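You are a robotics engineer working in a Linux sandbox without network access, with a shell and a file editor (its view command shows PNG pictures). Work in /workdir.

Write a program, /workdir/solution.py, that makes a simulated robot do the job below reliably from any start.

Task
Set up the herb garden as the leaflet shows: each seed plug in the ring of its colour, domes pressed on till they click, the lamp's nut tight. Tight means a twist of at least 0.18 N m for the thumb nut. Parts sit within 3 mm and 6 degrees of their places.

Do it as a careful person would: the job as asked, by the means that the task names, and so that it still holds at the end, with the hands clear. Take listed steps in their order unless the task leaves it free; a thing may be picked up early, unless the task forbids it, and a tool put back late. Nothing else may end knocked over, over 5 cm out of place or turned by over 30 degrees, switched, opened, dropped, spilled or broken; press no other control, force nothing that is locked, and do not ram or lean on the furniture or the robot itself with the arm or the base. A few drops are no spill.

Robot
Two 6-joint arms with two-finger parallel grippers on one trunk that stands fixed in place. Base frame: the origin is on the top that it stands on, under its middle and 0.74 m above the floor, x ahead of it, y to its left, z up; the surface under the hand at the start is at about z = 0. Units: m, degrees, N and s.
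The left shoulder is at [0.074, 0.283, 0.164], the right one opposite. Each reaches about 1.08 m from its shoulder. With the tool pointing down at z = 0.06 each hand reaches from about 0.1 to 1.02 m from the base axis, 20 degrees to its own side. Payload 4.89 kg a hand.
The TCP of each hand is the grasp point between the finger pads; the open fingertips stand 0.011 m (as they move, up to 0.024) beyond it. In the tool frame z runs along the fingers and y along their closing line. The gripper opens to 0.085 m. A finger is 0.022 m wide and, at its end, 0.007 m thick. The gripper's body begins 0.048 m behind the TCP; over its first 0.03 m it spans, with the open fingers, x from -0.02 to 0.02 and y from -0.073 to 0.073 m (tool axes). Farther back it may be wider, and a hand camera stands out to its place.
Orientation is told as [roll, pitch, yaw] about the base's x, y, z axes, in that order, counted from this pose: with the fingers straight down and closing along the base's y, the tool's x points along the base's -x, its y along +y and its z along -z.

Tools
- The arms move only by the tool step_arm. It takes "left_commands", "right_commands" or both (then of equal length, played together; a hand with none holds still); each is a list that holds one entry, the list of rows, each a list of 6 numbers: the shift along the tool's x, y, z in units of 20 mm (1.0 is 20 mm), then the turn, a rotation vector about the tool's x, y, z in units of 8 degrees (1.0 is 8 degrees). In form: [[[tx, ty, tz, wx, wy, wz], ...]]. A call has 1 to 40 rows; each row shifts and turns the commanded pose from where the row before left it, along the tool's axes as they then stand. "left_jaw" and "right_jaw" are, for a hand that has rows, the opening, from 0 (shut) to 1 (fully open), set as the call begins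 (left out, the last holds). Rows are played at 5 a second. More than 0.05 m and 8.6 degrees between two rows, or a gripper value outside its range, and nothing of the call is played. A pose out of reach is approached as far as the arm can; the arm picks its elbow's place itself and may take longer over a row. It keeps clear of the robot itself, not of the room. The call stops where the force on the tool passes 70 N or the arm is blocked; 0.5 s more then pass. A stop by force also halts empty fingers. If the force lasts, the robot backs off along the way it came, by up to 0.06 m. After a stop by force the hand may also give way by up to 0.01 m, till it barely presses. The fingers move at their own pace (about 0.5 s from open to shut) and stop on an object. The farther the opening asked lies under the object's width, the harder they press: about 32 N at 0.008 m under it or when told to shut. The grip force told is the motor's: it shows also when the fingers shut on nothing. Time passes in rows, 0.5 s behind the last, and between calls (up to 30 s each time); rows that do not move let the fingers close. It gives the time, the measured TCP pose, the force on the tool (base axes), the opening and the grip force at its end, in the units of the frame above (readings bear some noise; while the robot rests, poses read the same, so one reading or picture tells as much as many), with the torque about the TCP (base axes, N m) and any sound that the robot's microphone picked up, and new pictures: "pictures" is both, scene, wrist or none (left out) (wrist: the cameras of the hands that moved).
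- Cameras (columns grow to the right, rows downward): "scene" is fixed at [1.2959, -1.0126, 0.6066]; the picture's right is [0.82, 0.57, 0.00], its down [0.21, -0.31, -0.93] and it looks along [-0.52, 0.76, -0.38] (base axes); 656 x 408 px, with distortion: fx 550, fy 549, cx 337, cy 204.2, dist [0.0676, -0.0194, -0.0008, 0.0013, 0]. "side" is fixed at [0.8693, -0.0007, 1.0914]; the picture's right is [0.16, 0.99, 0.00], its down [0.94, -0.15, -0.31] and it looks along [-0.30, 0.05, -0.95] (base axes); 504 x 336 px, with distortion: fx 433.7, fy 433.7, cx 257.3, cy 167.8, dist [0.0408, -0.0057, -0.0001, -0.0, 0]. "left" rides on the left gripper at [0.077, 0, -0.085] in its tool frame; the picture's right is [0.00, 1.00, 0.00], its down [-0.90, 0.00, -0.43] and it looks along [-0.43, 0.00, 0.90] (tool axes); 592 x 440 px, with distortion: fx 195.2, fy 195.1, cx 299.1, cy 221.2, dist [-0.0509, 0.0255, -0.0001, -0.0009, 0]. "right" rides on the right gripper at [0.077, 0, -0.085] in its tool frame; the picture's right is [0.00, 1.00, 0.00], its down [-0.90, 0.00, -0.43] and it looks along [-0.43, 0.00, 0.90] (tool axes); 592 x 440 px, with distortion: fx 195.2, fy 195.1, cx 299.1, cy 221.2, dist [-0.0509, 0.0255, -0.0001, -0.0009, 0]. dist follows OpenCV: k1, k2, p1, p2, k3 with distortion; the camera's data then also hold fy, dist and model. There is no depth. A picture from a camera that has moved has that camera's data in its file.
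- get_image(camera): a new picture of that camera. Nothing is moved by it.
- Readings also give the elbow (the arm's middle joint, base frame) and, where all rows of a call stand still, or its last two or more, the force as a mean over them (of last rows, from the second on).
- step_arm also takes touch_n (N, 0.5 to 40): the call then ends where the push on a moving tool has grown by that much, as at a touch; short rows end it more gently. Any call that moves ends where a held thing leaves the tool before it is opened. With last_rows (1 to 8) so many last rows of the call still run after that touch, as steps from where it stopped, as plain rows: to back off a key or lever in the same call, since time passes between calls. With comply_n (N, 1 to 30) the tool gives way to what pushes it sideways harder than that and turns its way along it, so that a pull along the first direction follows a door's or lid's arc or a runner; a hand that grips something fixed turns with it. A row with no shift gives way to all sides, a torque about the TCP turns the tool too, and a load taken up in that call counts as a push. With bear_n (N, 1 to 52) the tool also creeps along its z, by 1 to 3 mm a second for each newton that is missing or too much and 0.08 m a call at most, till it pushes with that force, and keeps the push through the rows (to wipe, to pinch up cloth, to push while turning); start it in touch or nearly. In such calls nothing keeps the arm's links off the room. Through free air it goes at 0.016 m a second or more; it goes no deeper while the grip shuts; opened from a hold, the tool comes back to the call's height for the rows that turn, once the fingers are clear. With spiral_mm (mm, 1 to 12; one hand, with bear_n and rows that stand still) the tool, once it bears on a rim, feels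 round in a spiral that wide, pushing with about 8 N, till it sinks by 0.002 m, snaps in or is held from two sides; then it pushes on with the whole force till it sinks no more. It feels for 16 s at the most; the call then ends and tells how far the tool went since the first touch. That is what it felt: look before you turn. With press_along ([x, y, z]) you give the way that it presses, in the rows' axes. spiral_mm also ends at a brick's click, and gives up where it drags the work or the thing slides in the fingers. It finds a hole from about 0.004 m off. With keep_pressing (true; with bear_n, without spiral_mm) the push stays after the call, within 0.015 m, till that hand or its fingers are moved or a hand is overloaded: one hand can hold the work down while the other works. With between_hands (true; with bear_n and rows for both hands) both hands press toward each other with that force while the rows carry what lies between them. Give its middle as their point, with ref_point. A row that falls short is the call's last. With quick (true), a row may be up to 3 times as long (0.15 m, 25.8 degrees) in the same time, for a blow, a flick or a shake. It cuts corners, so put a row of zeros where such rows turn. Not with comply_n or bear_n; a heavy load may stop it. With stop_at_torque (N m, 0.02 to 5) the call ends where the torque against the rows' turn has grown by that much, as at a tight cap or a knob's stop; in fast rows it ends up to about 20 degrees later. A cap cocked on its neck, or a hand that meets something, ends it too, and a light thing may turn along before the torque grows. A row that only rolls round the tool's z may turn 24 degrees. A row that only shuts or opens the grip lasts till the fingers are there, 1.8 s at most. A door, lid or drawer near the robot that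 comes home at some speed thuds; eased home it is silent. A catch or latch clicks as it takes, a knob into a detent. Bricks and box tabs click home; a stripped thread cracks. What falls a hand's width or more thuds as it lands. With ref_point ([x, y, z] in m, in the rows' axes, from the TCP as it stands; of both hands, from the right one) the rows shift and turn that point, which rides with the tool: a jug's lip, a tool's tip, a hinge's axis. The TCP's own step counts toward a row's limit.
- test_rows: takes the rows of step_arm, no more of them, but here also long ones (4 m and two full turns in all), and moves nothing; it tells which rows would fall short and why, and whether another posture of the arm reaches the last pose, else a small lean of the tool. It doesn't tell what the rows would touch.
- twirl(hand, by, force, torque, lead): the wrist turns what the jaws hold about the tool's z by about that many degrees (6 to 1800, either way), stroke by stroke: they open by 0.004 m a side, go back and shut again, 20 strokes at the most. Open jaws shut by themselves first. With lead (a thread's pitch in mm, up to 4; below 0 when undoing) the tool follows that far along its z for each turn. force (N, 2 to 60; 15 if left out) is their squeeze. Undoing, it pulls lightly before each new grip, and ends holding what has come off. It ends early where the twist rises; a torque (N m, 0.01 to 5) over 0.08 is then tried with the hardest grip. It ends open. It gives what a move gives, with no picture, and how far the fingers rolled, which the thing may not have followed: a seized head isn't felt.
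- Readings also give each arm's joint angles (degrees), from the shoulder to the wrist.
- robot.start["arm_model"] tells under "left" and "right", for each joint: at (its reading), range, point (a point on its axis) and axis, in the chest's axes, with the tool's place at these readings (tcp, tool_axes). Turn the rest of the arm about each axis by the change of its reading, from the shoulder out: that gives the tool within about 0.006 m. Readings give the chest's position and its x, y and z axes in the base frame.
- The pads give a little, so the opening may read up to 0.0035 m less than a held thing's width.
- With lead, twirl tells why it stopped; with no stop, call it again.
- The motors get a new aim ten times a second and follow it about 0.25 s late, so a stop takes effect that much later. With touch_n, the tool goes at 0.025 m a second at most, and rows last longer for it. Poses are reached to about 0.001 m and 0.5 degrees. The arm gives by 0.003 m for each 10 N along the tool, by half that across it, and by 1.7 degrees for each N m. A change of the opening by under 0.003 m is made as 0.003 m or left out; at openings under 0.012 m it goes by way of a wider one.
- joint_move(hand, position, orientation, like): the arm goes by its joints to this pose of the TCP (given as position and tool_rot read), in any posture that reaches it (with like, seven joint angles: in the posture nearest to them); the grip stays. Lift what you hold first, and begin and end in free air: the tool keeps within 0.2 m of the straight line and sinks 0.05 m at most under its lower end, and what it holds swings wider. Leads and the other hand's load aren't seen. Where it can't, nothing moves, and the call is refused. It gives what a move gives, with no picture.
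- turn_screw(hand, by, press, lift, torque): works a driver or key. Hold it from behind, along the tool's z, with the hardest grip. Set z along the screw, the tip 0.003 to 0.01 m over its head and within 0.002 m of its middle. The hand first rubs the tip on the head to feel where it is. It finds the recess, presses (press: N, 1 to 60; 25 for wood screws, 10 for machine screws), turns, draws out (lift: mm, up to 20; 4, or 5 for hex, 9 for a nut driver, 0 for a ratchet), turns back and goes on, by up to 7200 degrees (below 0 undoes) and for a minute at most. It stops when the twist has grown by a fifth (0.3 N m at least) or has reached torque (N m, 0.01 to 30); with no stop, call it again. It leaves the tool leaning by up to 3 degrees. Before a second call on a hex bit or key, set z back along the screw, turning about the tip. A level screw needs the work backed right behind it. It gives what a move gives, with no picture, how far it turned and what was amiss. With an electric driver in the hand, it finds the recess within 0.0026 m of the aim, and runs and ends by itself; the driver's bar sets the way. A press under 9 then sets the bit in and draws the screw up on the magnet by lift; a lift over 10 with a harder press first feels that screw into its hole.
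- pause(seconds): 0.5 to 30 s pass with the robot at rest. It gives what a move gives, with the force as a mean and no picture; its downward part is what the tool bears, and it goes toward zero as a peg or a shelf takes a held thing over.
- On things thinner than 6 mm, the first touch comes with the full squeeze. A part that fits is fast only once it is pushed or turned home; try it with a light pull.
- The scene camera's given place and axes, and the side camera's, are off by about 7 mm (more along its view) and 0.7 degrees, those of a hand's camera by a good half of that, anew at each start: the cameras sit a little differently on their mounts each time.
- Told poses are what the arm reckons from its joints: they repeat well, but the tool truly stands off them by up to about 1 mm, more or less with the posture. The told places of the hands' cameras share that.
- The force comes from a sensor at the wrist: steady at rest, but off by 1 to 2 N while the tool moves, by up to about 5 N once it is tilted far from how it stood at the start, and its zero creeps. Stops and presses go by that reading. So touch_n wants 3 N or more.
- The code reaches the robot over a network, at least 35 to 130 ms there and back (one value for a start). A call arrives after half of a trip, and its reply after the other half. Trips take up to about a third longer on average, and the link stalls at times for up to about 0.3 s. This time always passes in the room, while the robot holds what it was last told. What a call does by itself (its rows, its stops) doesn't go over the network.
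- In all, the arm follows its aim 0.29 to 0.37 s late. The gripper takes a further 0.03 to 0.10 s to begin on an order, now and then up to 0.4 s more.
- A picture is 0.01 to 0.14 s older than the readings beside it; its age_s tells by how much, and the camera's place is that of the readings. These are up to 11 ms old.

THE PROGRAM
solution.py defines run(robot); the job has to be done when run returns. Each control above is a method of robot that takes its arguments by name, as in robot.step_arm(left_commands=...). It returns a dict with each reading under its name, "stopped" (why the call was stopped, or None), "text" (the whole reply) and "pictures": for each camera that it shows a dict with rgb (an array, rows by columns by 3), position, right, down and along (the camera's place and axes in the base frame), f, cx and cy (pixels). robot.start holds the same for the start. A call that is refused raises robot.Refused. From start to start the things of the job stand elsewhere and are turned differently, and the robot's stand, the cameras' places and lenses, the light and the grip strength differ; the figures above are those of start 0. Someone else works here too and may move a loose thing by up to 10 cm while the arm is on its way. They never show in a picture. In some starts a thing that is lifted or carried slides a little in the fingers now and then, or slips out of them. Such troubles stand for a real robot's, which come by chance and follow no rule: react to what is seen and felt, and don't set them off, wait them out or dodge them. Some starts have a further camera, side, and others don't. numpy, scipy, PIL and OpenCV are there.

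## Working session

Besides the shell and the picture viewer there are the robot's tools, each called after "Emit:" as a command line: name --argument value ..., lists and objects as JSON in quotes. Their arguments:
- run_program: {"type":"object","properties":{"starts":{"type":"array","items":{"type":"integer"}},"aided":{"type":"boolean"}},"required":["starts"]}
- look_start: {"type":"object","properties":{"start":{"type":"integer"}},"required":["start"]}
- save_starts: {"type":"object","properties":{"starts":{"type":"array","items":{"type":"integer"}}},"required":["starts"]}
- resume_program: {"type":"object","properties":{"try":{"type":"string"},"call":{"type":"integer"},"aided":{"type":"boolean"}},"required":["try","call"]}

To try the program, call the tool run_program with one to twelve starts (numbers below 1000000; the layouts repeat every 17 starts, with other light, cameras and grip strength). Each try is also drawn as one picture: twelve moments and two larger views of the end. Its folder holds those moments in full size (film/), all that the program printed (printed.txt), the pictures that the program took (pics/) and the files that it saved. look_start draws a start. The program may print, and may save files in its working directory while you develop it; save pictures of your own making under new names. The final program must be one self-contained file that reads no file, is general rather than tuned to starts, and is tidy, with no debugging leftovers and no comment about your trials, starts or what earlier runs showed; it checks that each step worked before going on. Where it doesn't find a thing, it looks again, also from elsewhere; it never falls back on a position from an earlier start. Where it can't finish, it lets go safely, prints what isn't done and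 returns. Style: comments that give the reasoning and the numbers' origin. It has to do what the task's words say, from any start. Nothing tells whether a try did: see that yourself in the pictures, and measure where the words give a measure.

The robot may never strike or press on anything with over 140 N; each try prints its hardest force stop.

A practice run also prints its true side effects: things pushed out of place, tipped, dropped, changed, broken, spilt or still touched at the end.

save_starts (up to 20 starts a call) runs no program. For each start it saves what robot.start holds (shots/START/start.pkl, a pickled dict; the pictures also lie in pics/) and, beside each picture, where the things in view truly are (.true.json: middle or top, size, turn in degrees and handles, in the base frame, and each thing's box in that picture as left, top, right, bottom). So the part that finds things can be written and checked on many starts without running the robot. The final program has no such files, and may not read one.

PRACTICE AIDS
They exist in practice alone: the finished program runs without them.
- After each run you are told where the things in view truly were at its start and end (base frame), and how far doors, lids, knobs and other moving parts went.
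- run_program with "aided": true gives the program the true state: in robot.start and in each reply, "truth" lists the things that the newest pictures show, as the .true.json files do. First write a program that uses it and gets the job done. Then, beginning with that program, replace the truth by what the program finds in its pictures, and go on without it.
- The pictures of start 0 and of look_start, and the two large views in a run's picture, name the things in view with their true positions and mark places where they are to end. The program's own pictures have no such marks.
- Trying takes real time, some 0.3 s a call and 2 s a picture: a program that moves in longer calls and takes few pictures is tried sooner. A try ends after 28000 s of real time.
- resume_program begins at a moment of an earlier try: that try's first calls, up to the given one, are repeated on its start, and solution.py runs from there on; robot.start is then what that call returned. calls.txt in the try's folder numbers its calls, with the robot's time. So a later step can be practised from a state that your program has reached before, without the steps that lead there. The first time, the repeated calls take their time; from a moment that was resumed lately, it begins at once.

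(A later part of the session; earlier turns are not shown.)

```bash
cd /workdir; cat src/5_task.py
```

```text
# -------------------------------------------------------------------- task

# Places for the TCP from which the table before the robot is searched: first the
# two sides of the tank, where the parts are laid out, then all that is in reach.
SPOTS = [(0.52, -0.34), (0.54, -0.45), (0.52, 0.18), (0.54, 0.29),
         (0.45, 0.23), (0.62, 0.25), (0.62, -0.4), (0.45, -0.38)]
MORE_SPOTS = [(x, y) for x in (0.4, 0.55, 0.7) for y in np.arange(-0.6, 0.61, 0.15)]
SURVEY_HEIGHT = 0.24    # a picture then takes in a whole tray, and the nut is 18 pixels wide

# Where a part lands on a rim, it is tried again this far aside (mm): the fits leave 0.8 mm.
ASIDE = [(0, 0), (0, 0), (0, 1.2), (0, -1.2), (1.2, 0), (-1.2, 0), (0, 2.4), (0, -2.4),
         (1.2, 1.2), (-1.2, -1.2), (-1.2, 1.2), (1.2, -1.2)]

NEEDED_TWIST = 0.18     # N m, from the task
TRIES = 7               # for each part

# The sheet is taken by its faces, 2 cm under the middle of its top edge.
LEAFLET_HOLD = frame(MM * np.array([0, 138, 246])) @ turn(X, -30) @ DOWN


def camera_over(tool):
    """The tool set back so that the camera looks down on the place where the fingers were."""
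    if tool[2, 0] < -0.2:       # leaning with the camera lowermost, it can't look straight down
        return tool
    return shifted(tool, -CAMERA_OFFSET * tool[:3, 0] * (1, 1, 0))


class Gardener:
    """Knows where everything is, and does the leaflet's steps."""

    def __init__(self, robot):
        self.robot = robot
        self.right, self.left = Arm(robot, "right"), Arm(robot, "left")
        self.fixed = []     # the leaflet, which is to be kept clear of
        self.loose = []     # the parts that lie about or are in a hand
        self.built = {}     # the tank and what is on it, by the names in STEPS
        self.laid_out = []          # the parts where they were found, which marks the trays
        self.fallen = set()         # the kinds of which one may have fallen over
        self.leaflet_home = None    # where the leaflet stood, while it is set aside
        self.last_seen = None       # where the part in hand, or the last one, was seen
        self.clearing = None        # where the deck lay, the first part to be lifted
        self.taken_from = {}        # for each kind, the pose from which one was last lifted

    def others(self, *these):
        """All that stands on the table, but for these."""
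        return [thing for thing in (*self.fixed, *self.loose, *self.built.values())
                if thing not in (*these, self.right.load, self.left.load)]

    def partner(self, arm):
        return self.left if arm is self.right else self.right

    def arm_for(self, place):
        return self.left if place[1] > 0.02 else self.right

    def room(self, arm, *without):
        return Room(arm, self.partner(arm), self.others(*without))

    # ---- getting about

    def park(self, arm):
        if np.linalg.norm(arm.tool - arm.parking) > 0.05:
            arm.follow(self.room(arm).route(arm.parking, arm.opening))

    def choose_parking(self):
        """Drawn back, over the garden's height and as far to its own side as the leaflet allows."""
        for arm in (self.right, self.left):
            wanted = pointing_down((0.35, 0, 0.38) + 0.45 * arm.outward)
            arm.parking = self.room(arm).near(wanted, 0.085)

    def travel(self, arm, goal, opening=None):
        self.park(self.partner(arm))
        arm.follow(self.room(arm).route(goal, opening or arm.opening), opening)

    def look_from(self, arm, tool, opening=None):
        """A picture from this pose, or from as near it as is free."""
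        self.travel(arm, self.room(arm).near(tool, opening or arm.opening), opening)
        return arm.look()

    # ---- the leaflet

    def find_leaflet(self):
        """It stands between robot and parts, where the upper arms could lean on it."""
        # High and near, the upper arm stands steep. The picture's long side runs toward the robot.
        for arm, y, yaw in ((self.right, -0.18, 90), (self.left, 0.15, -90), (self.right, 0, 90)):
            view = self.look_from(arm, pointing_down((0.4, y, 0.42), yaw))
            for leaflet in search(LEAFLET, view, [], 0)[:1]:
                self.fixed = [Thing(LEAFLET, upright(leaflet.pose, 0))]
                fit(self.fixed, [view], [], spread(10, 0, 0, 2))
                self.choose_parking()
                return True
        return False

    def better_place_for_leaflet(self):
        """A pose in which it leaves the shoulders more room over the parts, if they need it."""
        leaflet, tank = self.fixed[0], self.built["tank"]
        tools = [min((part.pose @ hold for hold, _ in holds(part)), key=lambda tool: tool[2, 2],
                     default=pointing_down(part.middle)) for part in self.loose]
        tools += [pointing_down((*spot, SURVEY_HEIGHT)) for spot in SPOTS if self.missing()]
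        reaches = [(self.arm_for(tool[:3, 3]), tool) for tool in tools]
        reaches += [(arm, pointing_down(carry(tank.pose, MM * np.array([x, 0, 125]))))
                    for x in RINGS.values() for arm in (self.right, self.left)]
        balls = [arm.skeleton(joints) for arm, tool in reaches for up in (0, 0.1)
                 if (joints := arm.solve(shifted(tool, up * Z))) is not None]
        centres, radii = (np.concatenate(column) for column in zip(*balls))
        low = (centres[:, 0] < 0.4) & (centres[:, 2] < 0.4)

        def room_left(thing):
            # Over 4 cm is as good as any, and of such places the nearest is the best.
            room = (cdist(centres[low], thing.points).min(1) - radii[low]).min()
            return min(room, 0.04) - 0.01 * np.linalg.norm(thing.middle - leaflet.middle)

        # It goes farther forward than it stands only when it is known what lies there.
        farthest = leaflet.points[:, 0].max() if self.missing() else 0.35
        places = [Thing(LEAFLET, frame((x, y, 0)) @ turn(Z, 90))
                  for x in np.arange(0.25, farthest, 0.008) for y in np.arange(-0.08, 0.09, 0.01)]
        # The trays' rims stand up to 35 mm beyond the parts in them.
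        taken = self.others(leaflet) + self.laid_out
        best = next((place for place in sorted(places, key=room_left, reverse=True)
                     if all(gap(place, thing, 0.05) > 0.045 for thing in taken)), leaflet)
        return best.pose if room_left(leaflet) < min(0.02, room_left(best) - 0.006) else None

    def carry_leaflet(self, goal):
        """Take the leaflet by its top edge, lift it over the trays' rims and stand it here."""
        arm, leaflet = self.right, self.fixed[0]
        self.fixed.append(Thing(LEAFLET, goal))
        self.choose_parking()
        self.fixed.pop()
        hold, back = leaflet.pose @ LEAFLET_HOLD, frame(-0.075 * Z)
        self.travel(arm, hold @ back, 0.05)
        try:
            arm.play(line(arm.aim, hold, pace=0.005), touch_n=4)
            if not arm.stopped:
                arm.wait(4, opening=0)
            if not 1.5 * MM < arm.opening < 6 * MM:     # the sheet is 3 mm thick
                raise Mishap("the fingers did not close on the leaflet")
            arm.follow(line(arm.aim, shifted(hold, 0.02 * Z), pace=0.006))
            arm.follow(line(arm.aim, shifted(goal @ LEAFLET_HOLD, 0.02 * Z), pace=0.012))
            arm.lower(0.025)
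        finally:
            leaflet.pose = upright(arm.tool @ np.linalg.inv(LEAFLET_HOLD), 0)
            arm.let_go(0.05)
            arm.follow(line(arm.aim, arm.aim @ back))

    def shift_leaflet(self, goal):
        for _ in range(TRIES):
            if self.find_leaflet():
                if abs(self.fixed[0].points - carry(goal, LEAFLET.points)).max() < 0.012:
                    return
                try:
                    self.carry_leaflet(goal)
                except Mishap as trouble:
                    print(f"The leaflet has to be taken again: {trouble}.")
        raise Mishap("the leaflet could not be moved")

    def make_room(self):
        """Move the leaflet if that helps; tell whether it was moved."""
        if not self.fixed or (place := self.better_place_for_leaflet()) is None:
            return False
        if self.leaflet_home is None:
            self.leaflet_home = self.fixed[0].pose
        self.shift_leaflet(place)
        return True

    # ---- finding things

    def calibrate(self, arm):
        """Find how the camera sits, from four views of the tank, which stands level on the table.

        Half a turn of the wrist tells the camera's place, near and far views
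        its tilt, and the shifts along the tank its turn.
        """
        tank, views = self.built["tank"], []
        arm.camera.mount = arm.camera.told
        for yaw, along, height in ((80, 0.05, 0.27), (70, -0.04, 0.13),
                                   (-100, 0.04, 0.13), (-90, -0.05, 0.27)):
            place = carry(tank.pose, (along, 0, height))
            views.append(self.look_from(arm, pointing_down(place, yaw)))
            if fit([tank], views, self.others(tank), spread(15, 0, 0, 3), (12, 7, 4, 2, 2),
                   camera=arm.camera) < 0.45:
                raise Mishap("the tank is not where it was seen")
        # Only the socket tells its back from its front.
        about = Thing(TANK, tank.pose @ turn(Z, 180))
        if sum(agreement([about], view, []) - agreement([tank], view, []) for view in views) > 0:
            tank.pose = about.pose
            fit([tank], views, self.others(tank), spread(3, 0, 0, 1), camera=arm.camera)

    def find_tank(self):
        for spot in sorted(MORE_SPOTS, key=lambda spot: np.hypot(spot[0] - 0.56, spot[1])):
            try:
                self.built.clear()
                view = self.look_from(self.arm_for(spot), pointing_down((*spot, 0.3), 80))
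                for tank in search(TANK, view, self.others(), 0)[:1]:
                    self.built["tank"] = Thing(TANK, upright(tank.pose, 0))
                    self.calibrate(self.right)
                    self.calibrate(self.left)
                    return
            except Mishap as trouble:
                print(f"Looking again: {trouble}.")
        raise Mishap("the tank was not found")

    def missing(self):
        known = collections.Counter(thing.kind for thing in (*self.loose, *self.built.values()))
        return [kind for kind, count in KIT.items() if known[kind] < count]

    def forget_moved(self, view):
        """Strike off the loose parts that this view should show and doesn't; return them."""
        gone = [thing for thing in self.loose if in_plain_sight(thing, view, self.others(thing))
                and fit([replace(thing)], [view], self.others(thing), spread(3, 2, 1, 3)) < 0.45]
        self.loose = [thing for thing in self.loose if thing not in gone]
        return gone

    def take_stock(self, views):
        """Add the missing parts that the last view shows and an earlier one bears out."""
        self.forget_moved(views[-1])
        for kind in self.missing() if len(views) > 1 else ():
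            others, borne_out = self.others(), []
            for thing in search(kind, views[-1], others, TRAY, kind in self.fallen):
                earlier = [view for view in views[:-1] if in_plain_sight(thing, view, others)]
                if earlier:
                    latest = [*earlier[-2:], views[-1]]
                    if kind in self.fallen & {DECK, POST}:
                        fit_propped(thing, latest, others)
                    thing.sure = fit([thing], latest, others, spread(5, 5, 1, 3))
                    # Parts mostly lie as they were laid out, which decides where looks don't.
                    usual = abs(thing.tilt - kind.rests[0][1]) < 20
                    borne_out += [(thing.sure + 0.12 * usual, thing)] if thing.sure > 0.6 else []
            for _, thing in sorted(borne_out, key=lambda pair: -pair[0]):
                # Where two things claim one place, the one that is clearly better borne out stays.
                # The tank, though, is hollow.
                rivals = [other for other in self.others() if gap(thing, other) < -4 * MM
                          and (kind, other.kind) != (DECK, TANK)]
                if kind in self.missing() and all(rival in self.loose and rival.kind is not kind
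                                                  and rival.sure < thing.sure - 0.1
                                                  for rival in rivals):
                    self.loose = [other for other in self.loose if other not in rivals] + [thing]

    def survey(self, spots, done):
        """Look down from one spot after another till done() holds."""
        views = []
        for spot in spots:
            if done():
                return
            try:
                tool = pointing_down((*spot, SURVEY_HEIGHT))
                views.append(self.look_from(self.arm_for(spot), tool, 0.085))
                self.take_stock(views)
            except Mishap as trouble:
                print(f"Looking from elsewhere: {trouble}.")

    def look_around(self, place):
        """Search for what is missing round this place: things are moved by 10 cm at most."""
        self.fallen.update(self.missing())
        spots = [place[:2] + (0.04 + x, y) for x, y in ((0, -0.04), (0, 0.04), (-0.08, 0.1),
                                                        (-0.08, -0.1), (0.08, -0.1), (0.08, 0.1))]
        self.survey(spots, lambda: not self.missing())

    def find(self, kind):
        """The loose parts of this kind; the whole table is searched if none is known."""
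        def known():
            return [thing for thing in self.loose if thing.kind is kind]

        near = self.right.tool[:2, 3] if self.last_seen is None else self.last_seen[:2]
        if not known():
            self.fallen.add(kind)
        self.survey(sorted(MORE_SPOTS, key=lambda spot: np.linalg.norm(spot - near)), known)
        if not known():
            raise Mishap(f"no {kind.name} was found")
        return known()

    def follow_garden(self, view):
        """Fit the tank, with all that is on it, to this view; False if it isn't there."""
        garden = list(self.built.values())
        trial = [replace(thing) for thing in garden]
        if fit(trial, [view], self.others(*garden), spread(3, 0, 0, 1)) < 0.4:
            return False
        for thing, fitted in zip(garden, trial):
            thing.pose = fitted.pose
        return True

    def find_garden(self, arm):
        """Find the tank again from above, within 12 cm and 30 degrees; tell if it was moved."""
        garden = list(self.built.values())
        middle, others = garden[0].middle, self.others(*garden)
        turns = [frame(middle) @ turn(Z, spin) @ frame(-middle) for spin in range(-30, 31, 6)]
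        for looker, yaw in itertools.product((arm, self.partner(arm)), (0, 80, -80)):
            view = self.look_from(looker, camera_over(pointing_down((*middle[:2], 0.3), yaw)))
            guesses = [[Thing(thing.kind, motion @ thing.pose) for thing in garden]
< truncated lines 290-372 >
...et_aside(self, part, seat):
        """Lay a part on the bare tray, turned so that it can be taken well; tell if it was done."""
        kind, rooms = part.kind, [self.room(arm, part) for arm in (self.right, self.left)]
        for along in (0.03, -0.06, 0.09, 0) if "deck" in self.built else ():
            place = carry(self.clearing, along * X)[:2]
            ways = [way for way in ways_to_lie(kind, kind.rests[:2], place, TRAY)
                    if self.on_bare_tray(way)
                    and all(gap(way, thing) > 0.015 for thing in self.others(part))]
            costs = [min(room.best_grasp(way, seat)[0] for room in rooms) for way in ways]
            for (cost, way), room in itertools.product(
                    sorted(zip(costs, ways), key=lambda pair: pair[0]), rooms):
                grasp = room.best_grasp(part, way.pose, any_holds)[1] if np.isfinite(cost) else None
                if self.can_get_to(grasp, part):
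                    self.take(part, grasp)
                    _, spin = room.best_seat(kind, grasp.hold, way.pose, grasp.width + SPARE,
                                             grasp.arm.tool)
                    self.put_down(grasp.arm, way.pose @ turn(Z, spin))
                    return True
        return False

    def put_down(self, arm, pose):
        tool = pose @ np.linalg.inv(arm.grasp)
        self.travel(arm, self.room(arm).near(tool, arm.opening))
        arm.follow(line(arm.aim, shifted(tool, 0.015 * Z)))
        arm.lower(0.025)
        arm.let_go(arm.opening + SPARE)

    def take(self, part, grasp):
        """Measure the part from close by and shut the fingers on it."""
        kind, arm, opening, views = part.kind, grasp.arm, grasp.width + SPARE, []
        self.last_seen = part.middle
        part.missed += 1        # till it is in the fingers

        def over(clearance):
            tool = part.pose @ grasp.hold
            return shifted(tool, (part.top + clearance - hand(tool, opening).foot) * Z)

        # One picture from over the part and one from the last moment, since it may get moved.
        for close in (False, True):
            if close:
                self.travel(arm, over(8 * MM))
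                views.append(arm.look())
            else:
                views.append(self.look_from(arm, camera_over(over(0.06)), opening))
            for moved in self.forget_moved(views[-1]):
                self.look_around(moved.middle)
                raise Mishap(f"the {moved.kind.name} was not where it had been seen")
            if self.measure(part, views) < 0.3:
                self.loose.remove(part)
                self.look_around(part.middle)
                raise Mishap(f"the {kind.name} does not look as it should")

        arm.settle(over(8 * MM))
        height = (part.pose @ grasp.hold)[2, 3]
        arm.lower(arm.aim[2, 3] - height)
        if arm.tool[2, 3] > height + 3 * MM:
            raise Mishap(f"the fingers met something on the way to the {kind.name}")
        arm.wait(4, opening=grasp.width - kind.squeeze * MM)
        if arm.empty:
            raise Mishap(f"the fingers did not close on the {kind.name}")
        # The pads have drawn the part to their middle and turned it flat to them.
        held = relative(arm.tool, part.pose)
        grip = carry(held, grasp.hold[:3, 3])
        way = held[:3, :3] @ grasp.hold[:3, 1]
        arm.load, arm.grasp = part, twist(np.r_[-grip[1] * Y, np.cross(way, Y)], grip) @ held
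        self.taken_from[kind], part.missed = part.pose, 0
        if self.clearing is None:
            self.clearing = part.pose

    def measure_load(self, arm, view):
        """See how the part sits in the fingers: it may have slid or swung between the pads."""
        part = arm.load
        about = arm.tool @ frame(carry(arm.grasp, MM * np.array(part.kind.grip)))
        doubt = np.r_[MM * np.array([0.5, 0.3, 0.8]), np.radians([0.4, 0.8, 0.4])]

        def trial(slide, swing):
            amounts = np.r_[MM * slide, 0, np.radians(swing), 0]
            guess = Thing(part.kind, twist(amounts, about[:3, 3], about[:3, :3]) @ part.pose)
            sure = fit([guess], [view], self.others(), doubt, (3, 2, 2), about)
            # It takes clear evidence that the part has moved, and the more the farther.
            moved = np.linalg.norm(slide) + abs(swing)
            return sure - 0.08 * bool(moved) - 0.005 * moved, guess.pose

        trials = [trial(0 * Z, 0)]
        if trials[0][0] < 0.85:
            # It slides up or down, as the hand stands now or stood before.
            down = unit(-arm.tool[2, :3] * (1, 0, 1))
            ways = [down] if angle(down, Z) < 20 else [down, Z]
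            slides = [0 * Z] + [far * way for far in (-9, -6, -3, 3, 6, 9) for way in ways]
            trials += [trial(slide, swing) for slide in slides for swing in range(-12, 13, 2)]
        part.pose = view.load.pose = max(trials, key=lambda pair: pair[0])[1]
        arm.grasp = relative(arm.tool, part.pose)

    def place(self, arm, support, offset):
        """Set the held part into its seat and return that; the part stays in the fingers."""
        part, kind = arm.load, arm.load.kind
        asides, views, confirmed = list(ASIDE), [], False

        def over(clearance, aside=(0, 0)):
            place = frame(MM * np.array([*aside, kind.entry + clearance]))
            return seat @ place @ turn(Z, spin) @ np.linalg.inv(arm.grasp)

        def height():
            return (part.pose[2, 3] - seat[2, 3]) / MM

        for _ in range(2 * len(ASIDE) + 8):
            # As in picking, one picture is from over the seat and one from the last moment.
            if views:
                self.travel(arm, over(6))
                views.append(arm.look())
            else:
                seat = self.seat(kind, support, offset)
                cost, spin = self.room(arm).best_seat(kind, np.linalg.inv(arm.grasp), seat,
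                                                      arm.opening + SPARE, arm.tool)
                if np.isinf(cost):
                    raise Mishap(f"the {kind.name} can't be set as it is held")
                views = [self.look_from(arm, camera_over(over(25)))]
            self.measure_load(arm, views[-1])
            if not self.follow_garden(views[-1]) and not confirmed:
                confirmed, views = not self.find_garden(arm), []
                continue
            seat = self.seat(kind, support, offset, views)
            if len(views) == 1:
                continue
            arm.settle(over(6, asides.pop(0)))
            lowest = over(-kind.entry - 5)[2, 3]
            if kind.slides:     # fingertips that bear on a narrow rim can jam on it as they open
                lowest = support.top + 2.5 * MM + arm.tips_below
            # 6 N stays under the 7 N that move the tank, and is enough to slip off a bevel.
            borne = arm.sink(lowest, 6)
            # Once it is well inside a socket, it is only friction that holds it up.
            if borne and kind.socket and kind.play < height() < kind.entry - 8:
                borne = arm.sink(lowest, 15)
            if (borne or kind.slides) and height() < kind.play:
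                return seat @ turn(Z, spin)
            if not arm.draw_out(over(6)[2, 3] - arm.aim[2, 3]):
                # Pulling harder would lift the garden. Once it is let go, it straightens.
                arm.let_go(arm.opening + SPARE)
                if kind.socket:
                    self.touch_top(arm, part)
                    arm.press(25)
                return seat @ turn(Z, spin)
            if not asides:
                break
            views = []      # the miss may have nudged the garden
        raise Mishap(f"the {kind.name} does not go in")

    @property
    def clicked(self):
        return self.right.clicked or self.left.clicked

    def click(self, arm):
        """Press harder and harder till the dome clicks, which takes 5 to 45 N."""
        for force in (12, 22, 32, 42, 52):
            if not self.clicked:
                arm.press(force)

    def touch_top(self, arm, part):
        """Set the shut fingertips on the part's top; return how far that is above its place."""
        tool = pointing_down((*part.middle[:2], part.top + fingertip(0)), arm.yaw)
        self.travel(arm, shifted(tool, 0.025 * Z))
        arm.wait(4, opening=0)
        if not arm.sink(tool[2, 3] - 0.01, 3):
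            raise Mishap(f"the {part.kind.name} is not to be felt")
        return arm.tool[2, 3] - tool[2, 3]

    def press_dome(self, arm, dome):
        """Press it by its top, should it not have clicked while it was held."""
        if not self.clicked:
            self.touch_top(arm, dome)
            self.click(arm)
        if not self.clicked:
            self.loose.append(dome)     # so that it is lifted and set anew
            raise Mishap("the dome did not click")

    def twirl(self, arm, degrees):
        """Turn the nut on its thread of 1 mm; True once the twist is 40 % over the needed one."""
        arm.read(self.robot.twirl(hand=arm.side, by=degrees, force=15, lead=float(np.sign(degrees)),
                                  torque=1.4 * NEEDED_TWIST))
        return "twist" in (arm.stopped or "")

    def tighten(self, arm, nut):
        """Run the nut down its six turns, and feel that it is the lamp that stopped it."""
        width = NUT.closings[0][1] * MM
        height = nut.foot + MM * (6 + NUT.grip[2] - NUT.reach) + fingertip(width)
        for attempt in range(3):
            # The hold in which it was set will do, unless that is aslant or the nut has slid.
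            grip = pointing_down((*nut.middle[:2], height), arm.yaw)
            off = relative(grip, arm.tool)
            if abs(off[:3, 3]).max() > 3.5 * MM or abs(turn_of(off)).max() > 3:
                arm.let_go(width + SPARE)
                self.travel(arm, shifted(grip, 0.025 * Z))
                arm.lower(0.025)
            if attempt:     # it sits askew on the thread or has not caught
                self.twirl(arm, -360)
                arm.wait(4, opening=0)
                arm.press(6)
            if any(self.twirl(arm, 1800) for _ in range(5)) and self.touch_top(arm, nut) < 3 * MM:
                return
        raise Mishap("the nut did not come tight")

    def sits(self, arm, part):
        """Whether the pictures show this part in its seat; if so, it gets the measured pose."""
        for yaw, back in ((0, False), (0, True), (90, True)):
            tool = pointing_down((*part.middle[:2], part.top + 0.05), arm.yaw + yaw)
            view = self.look_from(arm, camera_over(tool) if back else tool, max(arm.opening, 0.04))
            seen = replace(part)
            # A part that is there has most of its outline borne out, an empty seat a third at most.
            sure = fit([seen], [view], self.others(part), spread(1.5, 0, part.kind.wobble, 1),
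                       about=part.pose)
            if sure > 0.5 and np.linalg.norm(seen.pose[:3, 3] - part.pose[:3, 3]) < 3.5 * MM:
                part.pose = seen.pose
                return True
        return False

    def free_hands(self):
        """After a mishap: set down what is held where it came from, or look for what fell."""
        for arm in (self.right, self.left):
            part = arm.load
            if part and not arm.empty:
                self.put_down(arm, self.taken_from[part.kind])
            elif part:
                arm.let_go(0.085)
                self.loose.remove(part)
                self.last_seen = part.middle
                self.look_around(part.middle)

    def set_in(self, kind, support, offset):
        """Take up a part of this kind and leave it in its seat: (arm, part)."""
        arm = self.pick(kind, self.seat(kind, support, offset))
        part = arm.load
        seat = self.place(arm, support, offset)
        if kind is DOME:
            self.click(arm)
        if kind is not NUT:     # which is turned in the same hold
            arm.let_go(arm.opening + SPARE)
        arm.load, part.pose = None, seat
        self.loose.remove(part)
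        return arm, part

    def mount(self, name, kind, support, offset):
        """One try at a step. A part that is nowhere else may be in its seat from the try before."""
        arm, part = self.arm_for(support.middle), Thing(kind, self.seat(kind, support, offset))
        if not (kind in self.missing() and self.sits(arm, part)):
            arm, part = self.set_in(kind, support, offset)
        self.built[name] = part
        try:
            if kind is NUT:
                self.tighten(arm, part)
            if not self.sits(arm, part):
                self.find_garden(arm)
                raise Mishap(f"the {name} is not to be seen in its seat")
            if kind is DOME:
                self.press_dome(arm, part)
        except Mishap:
            del self.built[name]
            raise

    def prepare(self):
        self.find_leaflet()
        self.find_tank()
        self.find_leaflet()     # now with a calibrated camera
        # The leaflet may bar some views at first, or a part may not lie as usual.
        for _ in range(2):
            self.survey(SPOTS, lambda: not self.missing())
            self.fallen.update(self.missing())
            self.laid_out = [replace(part) for part in self.loose]
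            self.make_room()

    def build(self):
        self.prepare()
        tries = collections.Counter()
        for step in STEPS:
            while left := [job for job in step if job[0] not in self.built]:
                # A plug that has fallen is easier to take once its neighbours are gone.
                name, kind, support, offset = min(left, key=lambda job: job[1] in self.fallen)
                tries[name] += 1
                if tries[name] > TRIES:
                    raise Mishap(f"the {name} could not be fitted")
                try:
                    self.mount(name, kind, self.built[support], offset)
                    self.right.clicked = self.left.clicked = False
                    print(f"Done: {name}.")
                except Mishap as trouble:
                    print(f"The {name} has to be tried again: {trouble}.")
                    self.free_hands()

    def put_leaflet_back(self):
        if self.leaflet_home is not None:
            self.shift_leaflet(self.leaflet_home)

    def withdraw(self):
        for arm in (self.right, self.left):
            self.park(arm)


def run(robot):
    gardener = Gardener(robot)
    # However the building ends, the hands let go, and the leaflet is put back.
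    for stage in (gardener.build, gardener.free_hands, gardener.put_leaflet_back,
                  gardener.withdraw):
        try:
            stage()
        except (Mishap, robot.Refused) as trouble:
            print(f"Gave up: {trouble}.")
    left = [name for step in STEPS for name, *_ in step if name not in gardener.built]
    print(f"Not done: {', '.join(left)}." if left else "The herb garden is set up.")
```

```bash
cd /workdir; sed -n 286,378p src/5_task.py
```

```text
        turns = [frame(middle) @ turn(Z, spin) @ frame(-middle) for spin in range(-30, 31, 6)]
        for looker, yaw in itertools.product((arm, self.partner(arm)), (0, 80, -80)):
            view = self.look_from(looker, camera_over(pointing_down((*middle[:2], 0.3), yaw)))
            guesses = [[Thing(thing.kind, motion @ thing.pose) for thing in garden]
                       for motion in turns]
            matches = Plan(view, garden[0].top, []).match(guesses, 0.12)
            (_, shift), guess = max(zip(matches, guesses), key=lambda pair: pair[0][0])
            for thing in guess:
                thing.pose = shifted(thing.pose, shift)
            if fit(guess, [view], others, spread(15, 0, 0, 6), (10, 6, 4, 2, 2)) > 0.5:
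                moved = abs(guess[0].points - garden[0].points).max() > 3 * MM
                for thing, fitted in zip(garden, guess):
                    thing.pose = fitted.pose
                return moved
        raise Mishap("the tank is not to be seen")

    # ---- handling parts

    def seat(self, kind, support, offset, views=()):
        """The pose of a part in its seat; with views, the support is measured in them first."""
        # The deck has to match the tank's turn to half a degree, so that is kept as measured.
        measured = support if kind is DECK else Thing(kind.socket or support.kind, support.pose)
        if views:
            # A socket shows too little of itself to tell its turn by.
            doubt = spread(2, 0, 0, 0) if kind.socket else spread(2, 0, support.kind.wobble, 1)
            fit([measured], views, self.others(support), doubt,
                (6, 3, 2) if kind.socket else (3, 2, 2), about=support.pose)
        place = carry(measured.pose, MM * np.array(offset))
        return frame(place) @ turn(Z, heading(self.built["tank"].pose))

    def measure(self, part, views):
        """Fit a loose part to close views. If it stands on tray or table, its height is known."""
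        others = self.others(part)
        sure = fit([part], views, others, spread(3, 3, 1.5, 2))
        if len(views) == 1 or part.tilt > 5:
            return sure
        # A dome's outline is its widest ring, which stands 6 mm higher when it is upside down.
        if part.kind is DOME and abs(part.foot - TRAY - 6.5 * MM) < 3 * MM:
            part.pose = upright(part.pose, TRAY + part.top - part.foot) @ turn(X, 180)
            raise Mishap("the dome lies upside down")
        for floor in (TRAY, 0):
            if abs(part.foot - floor) < 2.5 * MM:
                level = Thing(part.kind, upright(part.pose, floor))
                if fit([level], views, others, spread(3, 0, 0, 2), (4, 2, 2)) > sure - 0.2:
                    part.pose = level.pose
                break
        return sure

    def pick(self, kind, seat):
        """Take up a part of this kind in a way in which it can be set into the seat."""
        parts = self.find(kind)
        in_the_way = [part for part in parts if gap(part, Thing(kind, seat)) < 0]
        options = [(*self.room(arm, part).best_grasp(part, seat), part)
                   for part in in_the_way or parts for arm in (self.right, self.left)]
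        ranked = sorted(options, key=lambda option: option[0])
        _, grasp, part = next((option for option in ranked if self.can_get_to(*option[1:])),
                              (None, None, ranked[0][2]))
        if grasp is None or part.missed >= 2:
            part.missed = 0
            if not self.make_room():
                self.set_aside(part, seat)
            raise Mishap(f"the {kind.name} could not be taken as it lay")
        # How a dropped post slopes and rolls is hard to see, and the socket forgives only 2 degrees.
        if kind is POST and kind in self.taken_from and not self.on_bare_tray(part):
            if self.set_aside(part, seat):
                return self.pick(kind, seat)
        self.take(part, grasp)
        if abs(grasp.arm.opening - grasp.width) > 3.5 * MM:
            raise Mishap(f"the {kind.name} sits askew in the fingers")
        return grasp.arm

    def on_bare_tray(self, part):
        """Whether it lies where the deck lay: only there is the tray known to be bare and flat."""
        footprint = carry(relative(self.clearing, part.pose), part.kind.points)[:, :2]
        return (abs(footprint) < DECK.points.max(0)[:2] + 0.01).all()

    def can_get_to(self, grasp, part):
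        """Whether there is such a grasp, and a free way to it: the parked arm may stand over it."""
        if grasp is None:
            return False
        try:
            self.room(grasp.arm).route(part.pose @ grasp.hold, grasp.width + SPARE)
        except Mishap:
            return False
        return True

    def set_aside(self, part, seat):
        """Lay a part on the bare tray, turned so that it can be taken well; tell if it was done."""
        kind, rooms = part.kind, [self.room(arm, part) for arm in (self.right, self.left)]
        for along in (0.03, -0.06, 0.09, 0) if "deck" in self.built else ():
            place = carry(self.clearing, along * X)[:2]
            ways = [way for way in ways_to_lie(kind, kind.rests[:2], place, TRAY)
                    if self.on_bare_tray(way)
```

```bash
cd /workdir; cat src/3_arm.py src/4_plan.py
```

```text
# -------------------------------------------------------------------- arms

class Mishap(Exception):
    """Something did not go as it should; the step may be tried again."""


DOWN = frame(axes=np.diag([-1.0, 1.0, -1.0]))   # the tool at orientation [0, 0, 0]
JOINTS = [0, 1, 3, 4, 5, 6]                     # the third of the seven told angles is no joint
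CAMERA_OFFSET = 0.077                           # along the tool's x


def pointing_down(place, yaw=0.0):
    return frame(place) @ turn(Z, yaw) @ DOWN


def line(start, goal, roll=0.0, pace=0.028):
    """Poses for rows along a straight line, eased at both ends.

    `roll` is the part of the turn that the last joint makes, which decides the
    way round. Easing peaks at 1.5 times the mean, and a row may hold 0.05 m and 8.6 degrees.
    """
    rest = turn_of(relative(start, goal @ turn(Z, -roll)))
    shift = goal[:3, 3] - start[:3, 3]
    count = int(max(np.linalg.norm(shift) / pace, np.linalg.norm(rest + roll * Z) / 5.4)) + 2
    evenly = np.arange(1, count + 1) / count
    return [shifted(start @ turn(rest, share) @ turn(Z, share * roll), share * shift)
            for share in evenly ** 2 * (3 - 2 * evenly)]


class Arm:
    """One arm: its readings, its kinematics, what it holds, and its plain moves."""

    def __init__(self, robot, side):
        start, model = robot.start, robot.start["arm_model"][side]
        chest = frame(start["chest position"], np.transpose(start["chest axes"]))
        self.robot, self.side = robot, side
        self.zero, self.limits = np.array(model["at"])[JOINTS], np.array(model["range"])[JOINTS]
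        self.limits[2, 1] -= 5      # before the elbow's limit the arm folds against itself
        self.pivots = carry(chest, np.array(model["point"])[JOINTS])
        self.axes = np.array(model["axis"])[JOINTS] @ chest[:3, :3].T
        self.home = chest @ frame(model["tcp"], np.transpose(model["tool_axes"]))
        self.roll_sign = np.sign(self.axes[5] @ self.home[:3, 2])
        self.outward = np.sign(self.pivots[0, 1]) * Y
        self.load = None        # the thing in the fingers
        self.grasp = None       # its pose in the tool's frame
        self.asked = 0.085      # the opening that the jaws were last told
        self.clicked = False
        self.read(start)
        self.unloaded = self.force[2]   # what the sensor reads in free air
        self.parking = self.tool
        self.camera = Camera(start["pictures"][side], self.tool)

    def read(self, reply):
        roll_pitch_yaw = Rotation.from_euler("xyz", reply[f"{self.side}_tool_rot"], degrees=True)
        self.tool = frame(reply[f"{self.side}_position"], roll_pitch_yaw.as_matrix()) @ DOWN
        self.aim = self.tool
        self.opening = reply[f"{self.side}_width"]
        self.force = np.array(reply[f"{self.side}_ft_force"])
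        self.stopped = reply.get("stopped")
        self.clicked |= any(line.startswith("heard") and ("snap" in line or "click" in line)
                            for line in reply.get("text", "").splitlines())
        if self.load:
            self.load.pose = self.tool @ self.grasp

    def forward(self, joints):
        """The tool's pose at these joint angles, and each joint's pivot and axis."""
        motion, pivots, axes = np.eye(4), [], []
        for pivot, axis, change in zip(self.pivots, self.axes, np.radians(joints - self.zero)):
            pivots.append(carry(motion, pivot))
            axes.append(motion[:3, :3] @ axis)
            motion = motion @ twist(np.r_[0, 0, 0, axis * change], pivot)
        return motion @ self.home, np.array(pivots), np.array(axes)

    def solve(self, tool):
        """The joint angles for this pose in the arm's usual posture, or None if it has none."""
        joints, change = self.zero.copy(), relative(self.home, tool)
        joints[5] += self.roll_sign * np.degrees(np.arctan2(change[1, 0] - change[0, 1],
                                                            change[0, 0] + change[1, 1]))
        for _ in range(20):
            reached, pivots, axes = self.forward(joints)
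            error = np.r_[tool[:3, 3] - reached[:3, 3],
                          np.radians(turn_of(tool @ np.linalg.inv(reached)))]
            if abs(error).max() < 1e-4:
                joints[5] = (joints[5] + 180) % 360 - 180
                inside = (joints > self.limits[:, 0] + 3) & (joints < self.limits[:, 1] - 3)
                return joints if inside.all() else None
            rates = np.c_[np.cross(axes, reached[:3, 3] - pivots), axes].T
            step = np.linalg.solve(rates.T @ rates + 1e-4 * np.eye(6), rates.T @ error)
            joints += np.degrees(step / max(1, abs(step).max() / 0.5))
        return None

    def wrist(self, tool):
        """The last joint's angle in this pose; mid-range if the pose is at the edge of reach."""
        joints = self.solve(tool)
        return 0.0 if joints is None else joints[5]

    def skeleton(self, joints):
        """The arm as a chain of balls, from the shoulder to the gripper's body: centres and radii.

        The upper arm stands beside the base, on its inner side, and the housing of
        the shoulder farther still. That swings forward when the arm swings out, so
        the arc along which it has come must be free as well.
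        """
        tool, pivots, axes = self.forward(joints)
        elbow = pivots[2] + axes[1] * ((pivots[1] - pivots[2]) @ axes[1])
        housing = pivots[1] + 0.05 * unit(pivots[1] - pivots[0])
        arc = [pivots[0] + carry(turn(Z, -self.outward[1] * swing), housing - pivots[0])
               for swing in range(6, 50, 6)]
        corners = [housing, pivots[1], elbow, *pivots[2:], carry(tool, -0.15 * Z)]
        links = [np.linspace(a, b, 2 + int(np.linalg.norm(b - a) / 0.02))
                 for a, b in itertools.pairwise(corners)]
        centres = np.vstack([arc, *links])
        return centres, np.where(np.arange(len(centres)) < len(arc) + len(links[0]), 0.07, 0.052)

    def play(self, poses, opening=None, **options):
        """One call of step_arm through these poses. Raises if the load is gone afterwards."""
        steps = [relative(a, b) for a, b in itertools.pairwise([self.aim, *poses])]
        rows = [np.r_[step[:3, 3] / 0.02, turn_of(step) / 8].tolist() for step in steps]
        options[f"{self.side}_commands"] = [rows]
        if opening is not None:
            self.asked = float(np.clip(opening, 0, 0.085))
            options[f"{self.side}_jaw"] = self.asked / 0.085
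        self.read(self.robot.step_arm(**options))
        if not self.stopped:
            # Rows go on from the last aim, which the arm reaches in steps of 1 mm and 0.5 degrees.
            off = relative(self.tool, poses[-1])
            shift, spin = off[:3, 3].clip(-0.55 * MM, 0.55 * MM), turn_of(off).clip(-0.3, 0.3)
            self.aim = self.tool @ twist(np.r_[shift, np.radians(spin)], np.zeros(3))
        if self.load and self.empty:
            raise Mishap(f"the {self.load.kind.name} is not in the fingers")

    @property
    def empty(self):
        return self.opening < self.asked + 2 * MM

    @property
    def yaw(self):
        return heading(self.tool @ DOWN)

    @property
    def tips_below(self):
        """How far under the TCP the lower corner of the fingertips is; they are 22 mm wide."""
        return 11 * MM * abs(self.tool[2, 0]) - fingertip(self.opening) * self.tool[2, 2]

    def wait(self, rows=2, **options):
        self.play([self.aim] * rows, **options)

    def follow(self, poses, opening=None):
        """Go through these poses in free air."""
        for first in range(0, len(poses), 40):
            self.play(poses[first:first + 40], opening)
            if self.stopped and "left the tool" in self.stopped:
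                # The fingers get time to shut. If they still hold the load, it was only a jolt.
                self.wait()
                rest = poses[first:]
                distances = [np.linalg.norm(relative(self.tool, pose) - np.eye(4)) for pose in rest]
                nearest = int(np.argmin(distances))
                return self.follow(line(self.tool, rest[nearest]) + rest[nearest + 1:], opening)
            if self.stopped:
                raise Mishap(f"the {self.side} arm was stopped: {self.stopped}")
        if np.linalg.norm(self.force) > 18:     # well over the sensor's 5 N and any load's weight
            raise Mishap(f"the {self.side} hand has met something")
        self.unloaded = self.force[2]

    def settle(self, goal):
        """Go a short way to this pose, and again if a push before has left the aim elsewhere."""
        for _ in range(3):
            off = relative(self.aim, goal)
            if abs(off[:3, 3]).max() < 0.15 * MM and abs(turn_of(off)).max() < 0.1:
                return
            self.follow(line(self.aim, goal, pace=0.012) + [goal])

    def draw_out(self, height):
        """Lift the load out of its seat; False if it is wedged. The garden weighs some 12 N."""
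        self.play(line(self.aim, shifted(self.aim, height * Z), pace=0.005), touch_n=7)
        self.wait()
        return self.force[2] - self.unloaded > -4

    def lower(self, depth):
        """Go straight down till something is touched; rows of 2.5 mm end it gently."""
        count = min(40, int(depth / 0.0025) + 1)
        self.play([shifted(self.aim, -Z * depth * (row + 1) / count) for row in range(count)],
                  touch_n=4)

    def sink(self, lowest, force):
        """Go down till the load rests on something; False if nothing bears it above that height."""
        for _ in range(15):
            if self.tool[2, 3] < lowest + MM:
                break
            self.lower(self.aim[2, 3] - lowest)
            if not self.stopped:
                break
            # A scrape along a guide ends the feeling move too, but gives way to a steady push.
            touched = self.tool[2, 3]
            self.press(force)
            if touched - self.tool[2, 3] < 1.2 * MM and self.force[2] - self.unloaded > force / 2:
                return True
        return False

    def press(self, force):
        self.wait(3, bear_n=float(np.clip(force + self.unloaded, 1, 52)),
                  press_along=(-Z @ self.tool[:3, :3]).tolist())

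    def let_go(self, opening):
        self.load = None
        self.wait(3, opening=opening)

    def look(self):
        picture = self.robot.get_image(camera=self.side)["pictures"][self.side]
        return View(picture, self.camera, self.tool, self.opening, self.load)


# ---------------------------------------------------------------- planning

TRAY = 5 * MM       # the floor of the trays, over the table
SPARE = 10 * MM     # the jaws open this much wider than a part


@dataclass
class Grasp:
    arm: Arm
    hold: np.ndarray    # the tool's pose in the part's frame
    width: float


def holds(part, leans=None):
    """The ways to take this part as it lies: the tool's pose in its frame, and the width."""
    kind, standing = part.kind, part.tilt < 45 or part.kind is DECK
    leans = leans or (kind.leans if standing else ASLANT)
    for lean, (way, width) in itertools.product(leans, kind.closings):
        axes = np.c_[np.cross(way, -Z), way, -Z] @ turn(Y, lean)[:3, :3]
        # A leaning fingertip, 22 mm wide, reaches lowest with its corner.
        # Across a part's axis, 7 mm beyond it give the pads enough to bear on.
        slant = np.radians(abs(lean))
        depth = (kind.reach - 11 * np.sin(slant)) / np.cos(slant) if standing and slant < 1 else 7
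        beyond = MM * depth - fingertip(width * MM)
        tool = part.pose @ frame(MM * np.array(kind.grip) + beyond * axes[:, 2], axes)
        short = min(part.foot, TRAY) + 1.5 * MM - hand(tool, width * MM).foot
        if angle(tool[:3, 2], -Z) < 66 and abs(tool[2, 1]) < 0.12 and short < 10 * MM:
            yield relative(part.pose, shifted(tool, max(short, 0) * Z)), width * MM


def any_holds(part):
    """Holds that will do to move the part, though not to fit it.

    Among them are pinches from straight above: (turn from across the part, place on it, width).
    """
    if part.kind is POST:
        # Near its middle it hangs level, and the diagonal's width allows for any roll.
        pinches = [(0, height, 26) for height in (102, 75, 130, 50)]
    else:
        yield from holds(part, range(-150, 151, 15))
        # A plug rolls till it meets something, which may leave only its foot or its ends free.
        lying_plug = part.kind in PLUGS.values() and 45 < part.tilt < 135
        pinches = [(0, 24, 32.6), (90, 35, 70)] if lying_plug else []
    along = heading(part.pose @ turn(Y, -90))
    for (yaw, height, width), half in itertools.product(pinches, (0, 180)):
        place = carry(part.pose, height * MM * Z) + (fingertip(width * MM) - 5 * MM) * Z
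        yield relative(part.pose, pointing_down(place, along + yaw + half)), width * MM


class Room:
    """What stands in one arm's way: these things, and the other arm where it parks."""

    def __init__(self, arm, other, things):
        self.arm, self.costs = arm, {}
        self.things = [*things, hand(other.parking, 0.085)]
        points = np.vstack([thing.points for thing in self.things])
        centres, radii = other.skeleton(other.solve(other.parking))
        self.centres, self.radii = np.vstack([points, centres]), np.r_[np.zeros(len(points)), radii]

    def for_links(self, joints):
        """How much room the arm's links have; none if the arm can't get there."""
        if joints is None:
            return -np.inf
        centres, radii = self.arm.skeleton(joints)
        return (cdist(centres, self.centres) - radii[:, None] - self.radii).min()

    def cost(self, tool, opening):
        """How little this pose of the hand is to be liked; infinite if it can't be had.

        One unit is 30 degrees of lean, or a thing 7 mm from the hand.
        """
        key = (*(tool.ravel() * 2000).round(), opening)
        if key not in self.costs:
            self.costs[key] = np.inf
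            joints, above = self.arm.solve(tool), self.arm.solve(shifted(tool, 0.07 * Z))
            if (links := min(self.for_links(joints), self.for_links(above))) > 5 * MM:
                gaps = np.array([gap(hand(tool, opening), thing, 0.015) for thing in self.things])
                if (gaps > MM).all():
                    self.costs[key] = (angle(tool[:3, 2], -Z) / 30 + abs(joints[5]) / 400
                                       + 2 * ramp(gaps, 0.015, 0).sum() + 3 * ramp(links, 0.03, 0))
        return self.costs[key]

    def best_seat(self, kind, hold, seat, opening, coming_from):
        """Of the turns about z in which the part fits its seat, the best: (cost, turn)."""
        wrist, options = self.arm.wrist(coming_from), [(np.inf, 0)]
        for spin in kind.spins:
            home = seat @ turn(Z, spin) @ hold
            tool = shifted(home, kind.play * MM * Z)
            if hand(home, opening).foot > TRAY and np.isfinite(cost := self.cost(tool, opening)):
                # From the tank's back the camera sees socket and stud; from the front it doesn't.
                blind = 0 if kind.round else 1 - tool[:3, 0] @ seat[:3, 1]
                options.append((cost + blind + abs(self.arm.wrist(tool) - wrist) / 400, spin))
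        return min(options)

    def best_grasp(self, part, seat, ways=holds):
        """The best way for this arm to take the part so that it can also set it: (cost, grasp)."""
        options = [(self.cost(part.pose @ hold, width + SPARE), hold, width)
                   for hold, width in ways(part)]
        least, best = np.inf, None
        for cost, hold, width in sorted(options, key=lambda option: option[0]):
            if cost >= least:
                break
            cost += self.best_seat(part.kind, hold, seat, width + SPARE, part.pose @ hold)[0]
            if cost < least:
                least, best = cost, Grasp(self.arm, hold, width)
        # Other things being equal, the part goes to the arm on its side.
        return least + 4 * abs(part.middle[1] - self.arm.pivots[0, 1]), best

    def is_free(self, tool, opening, links=0.012):
        """Whether the arm can pass through this pose with room to spare.

        Hand and load stay above 9 cm, which clears any part that stands where none is known.
        """
        arm, joints = self.arm, self.arm.solve(tool)
        movers = [hand(tool, opening)]
        if arm.load:
            movers.append(Thing(arm.load.kind, tool @ arm.grasp))
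        return (min(mover.foot for mover in movers) > 0.09 and self.for_links(joints) > links
                and all(gap(a, b) > 0.016 for a in movers for b in self.things))

    def near(self, tool, opening):
        """The free pose nearest to this one: higher, or where the arm swings or stretches less."""
        back = unit((self.arm.pivots[0] - tool[:3, 3]) * (1, 1, 0))
        ways = itertools.product(np.arange(0, 0.35, 0.015), np.arange(0, 0.26, 0.025),
                                 (-self.arm.outward, back))
        for up, aside, way in sorted(ways, key=lambda way: way[0] + 1.5 * way[1]):
            pose = shifted(tool, up * Z + aside * way)
            if self.is_free(pose, opening):
                return pose
        raise Mishap(f"the {self.arm.side} arm can't get there")

    def route(self, goal, opening):
        """Rows to the goal: up, across at the lowest height that is free, and down."""
        arm = self.arm
        # Where an end of the way is tight for the links, the way need not be wider.
        links = min(0.012, *(self.for_links(joints) - 0.002 for pose in (arm.tool, goal)
                             if (joints := arm.solve(pose)) is not None), 1)
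        start, end = arm.tool, goal
        low, high = sorted((start[2, 3], end[2, 3]))
        for height in high + 0.015 * np.arange(int((low - high) / 0.015), 27):
            # An end of the way stays lower where the arm can't stretch any higher.
            start, end = (raised if self.for_links(arm.solve(raised)) > links else pose
                          for pose in (start, end)
                          for raised in [shifted(pose, max(height - pose[2, 3], 0) * Z)])
            if height < high or (first := arm.solve(start)) is None:
                continue
            if (last := arm.solve(end)) is None:
                continue
            across = line(start, end, arm.roll_sign * (last[5] - first[5]))
            if all(self.is_free(pose, opening, links) for pose in (end, start, *across)):
                up = line(arm.tool, start) if start[2, 3] > arm.tool[2, 3] + 1e-6 else []
                down = line(end, goal) if end[2, 3] > goal[2, 3] + 1e-6 else []
                return up + across + down + [goal]
        raise Mishap(f"the {arm.side} arm finds no free way")
```

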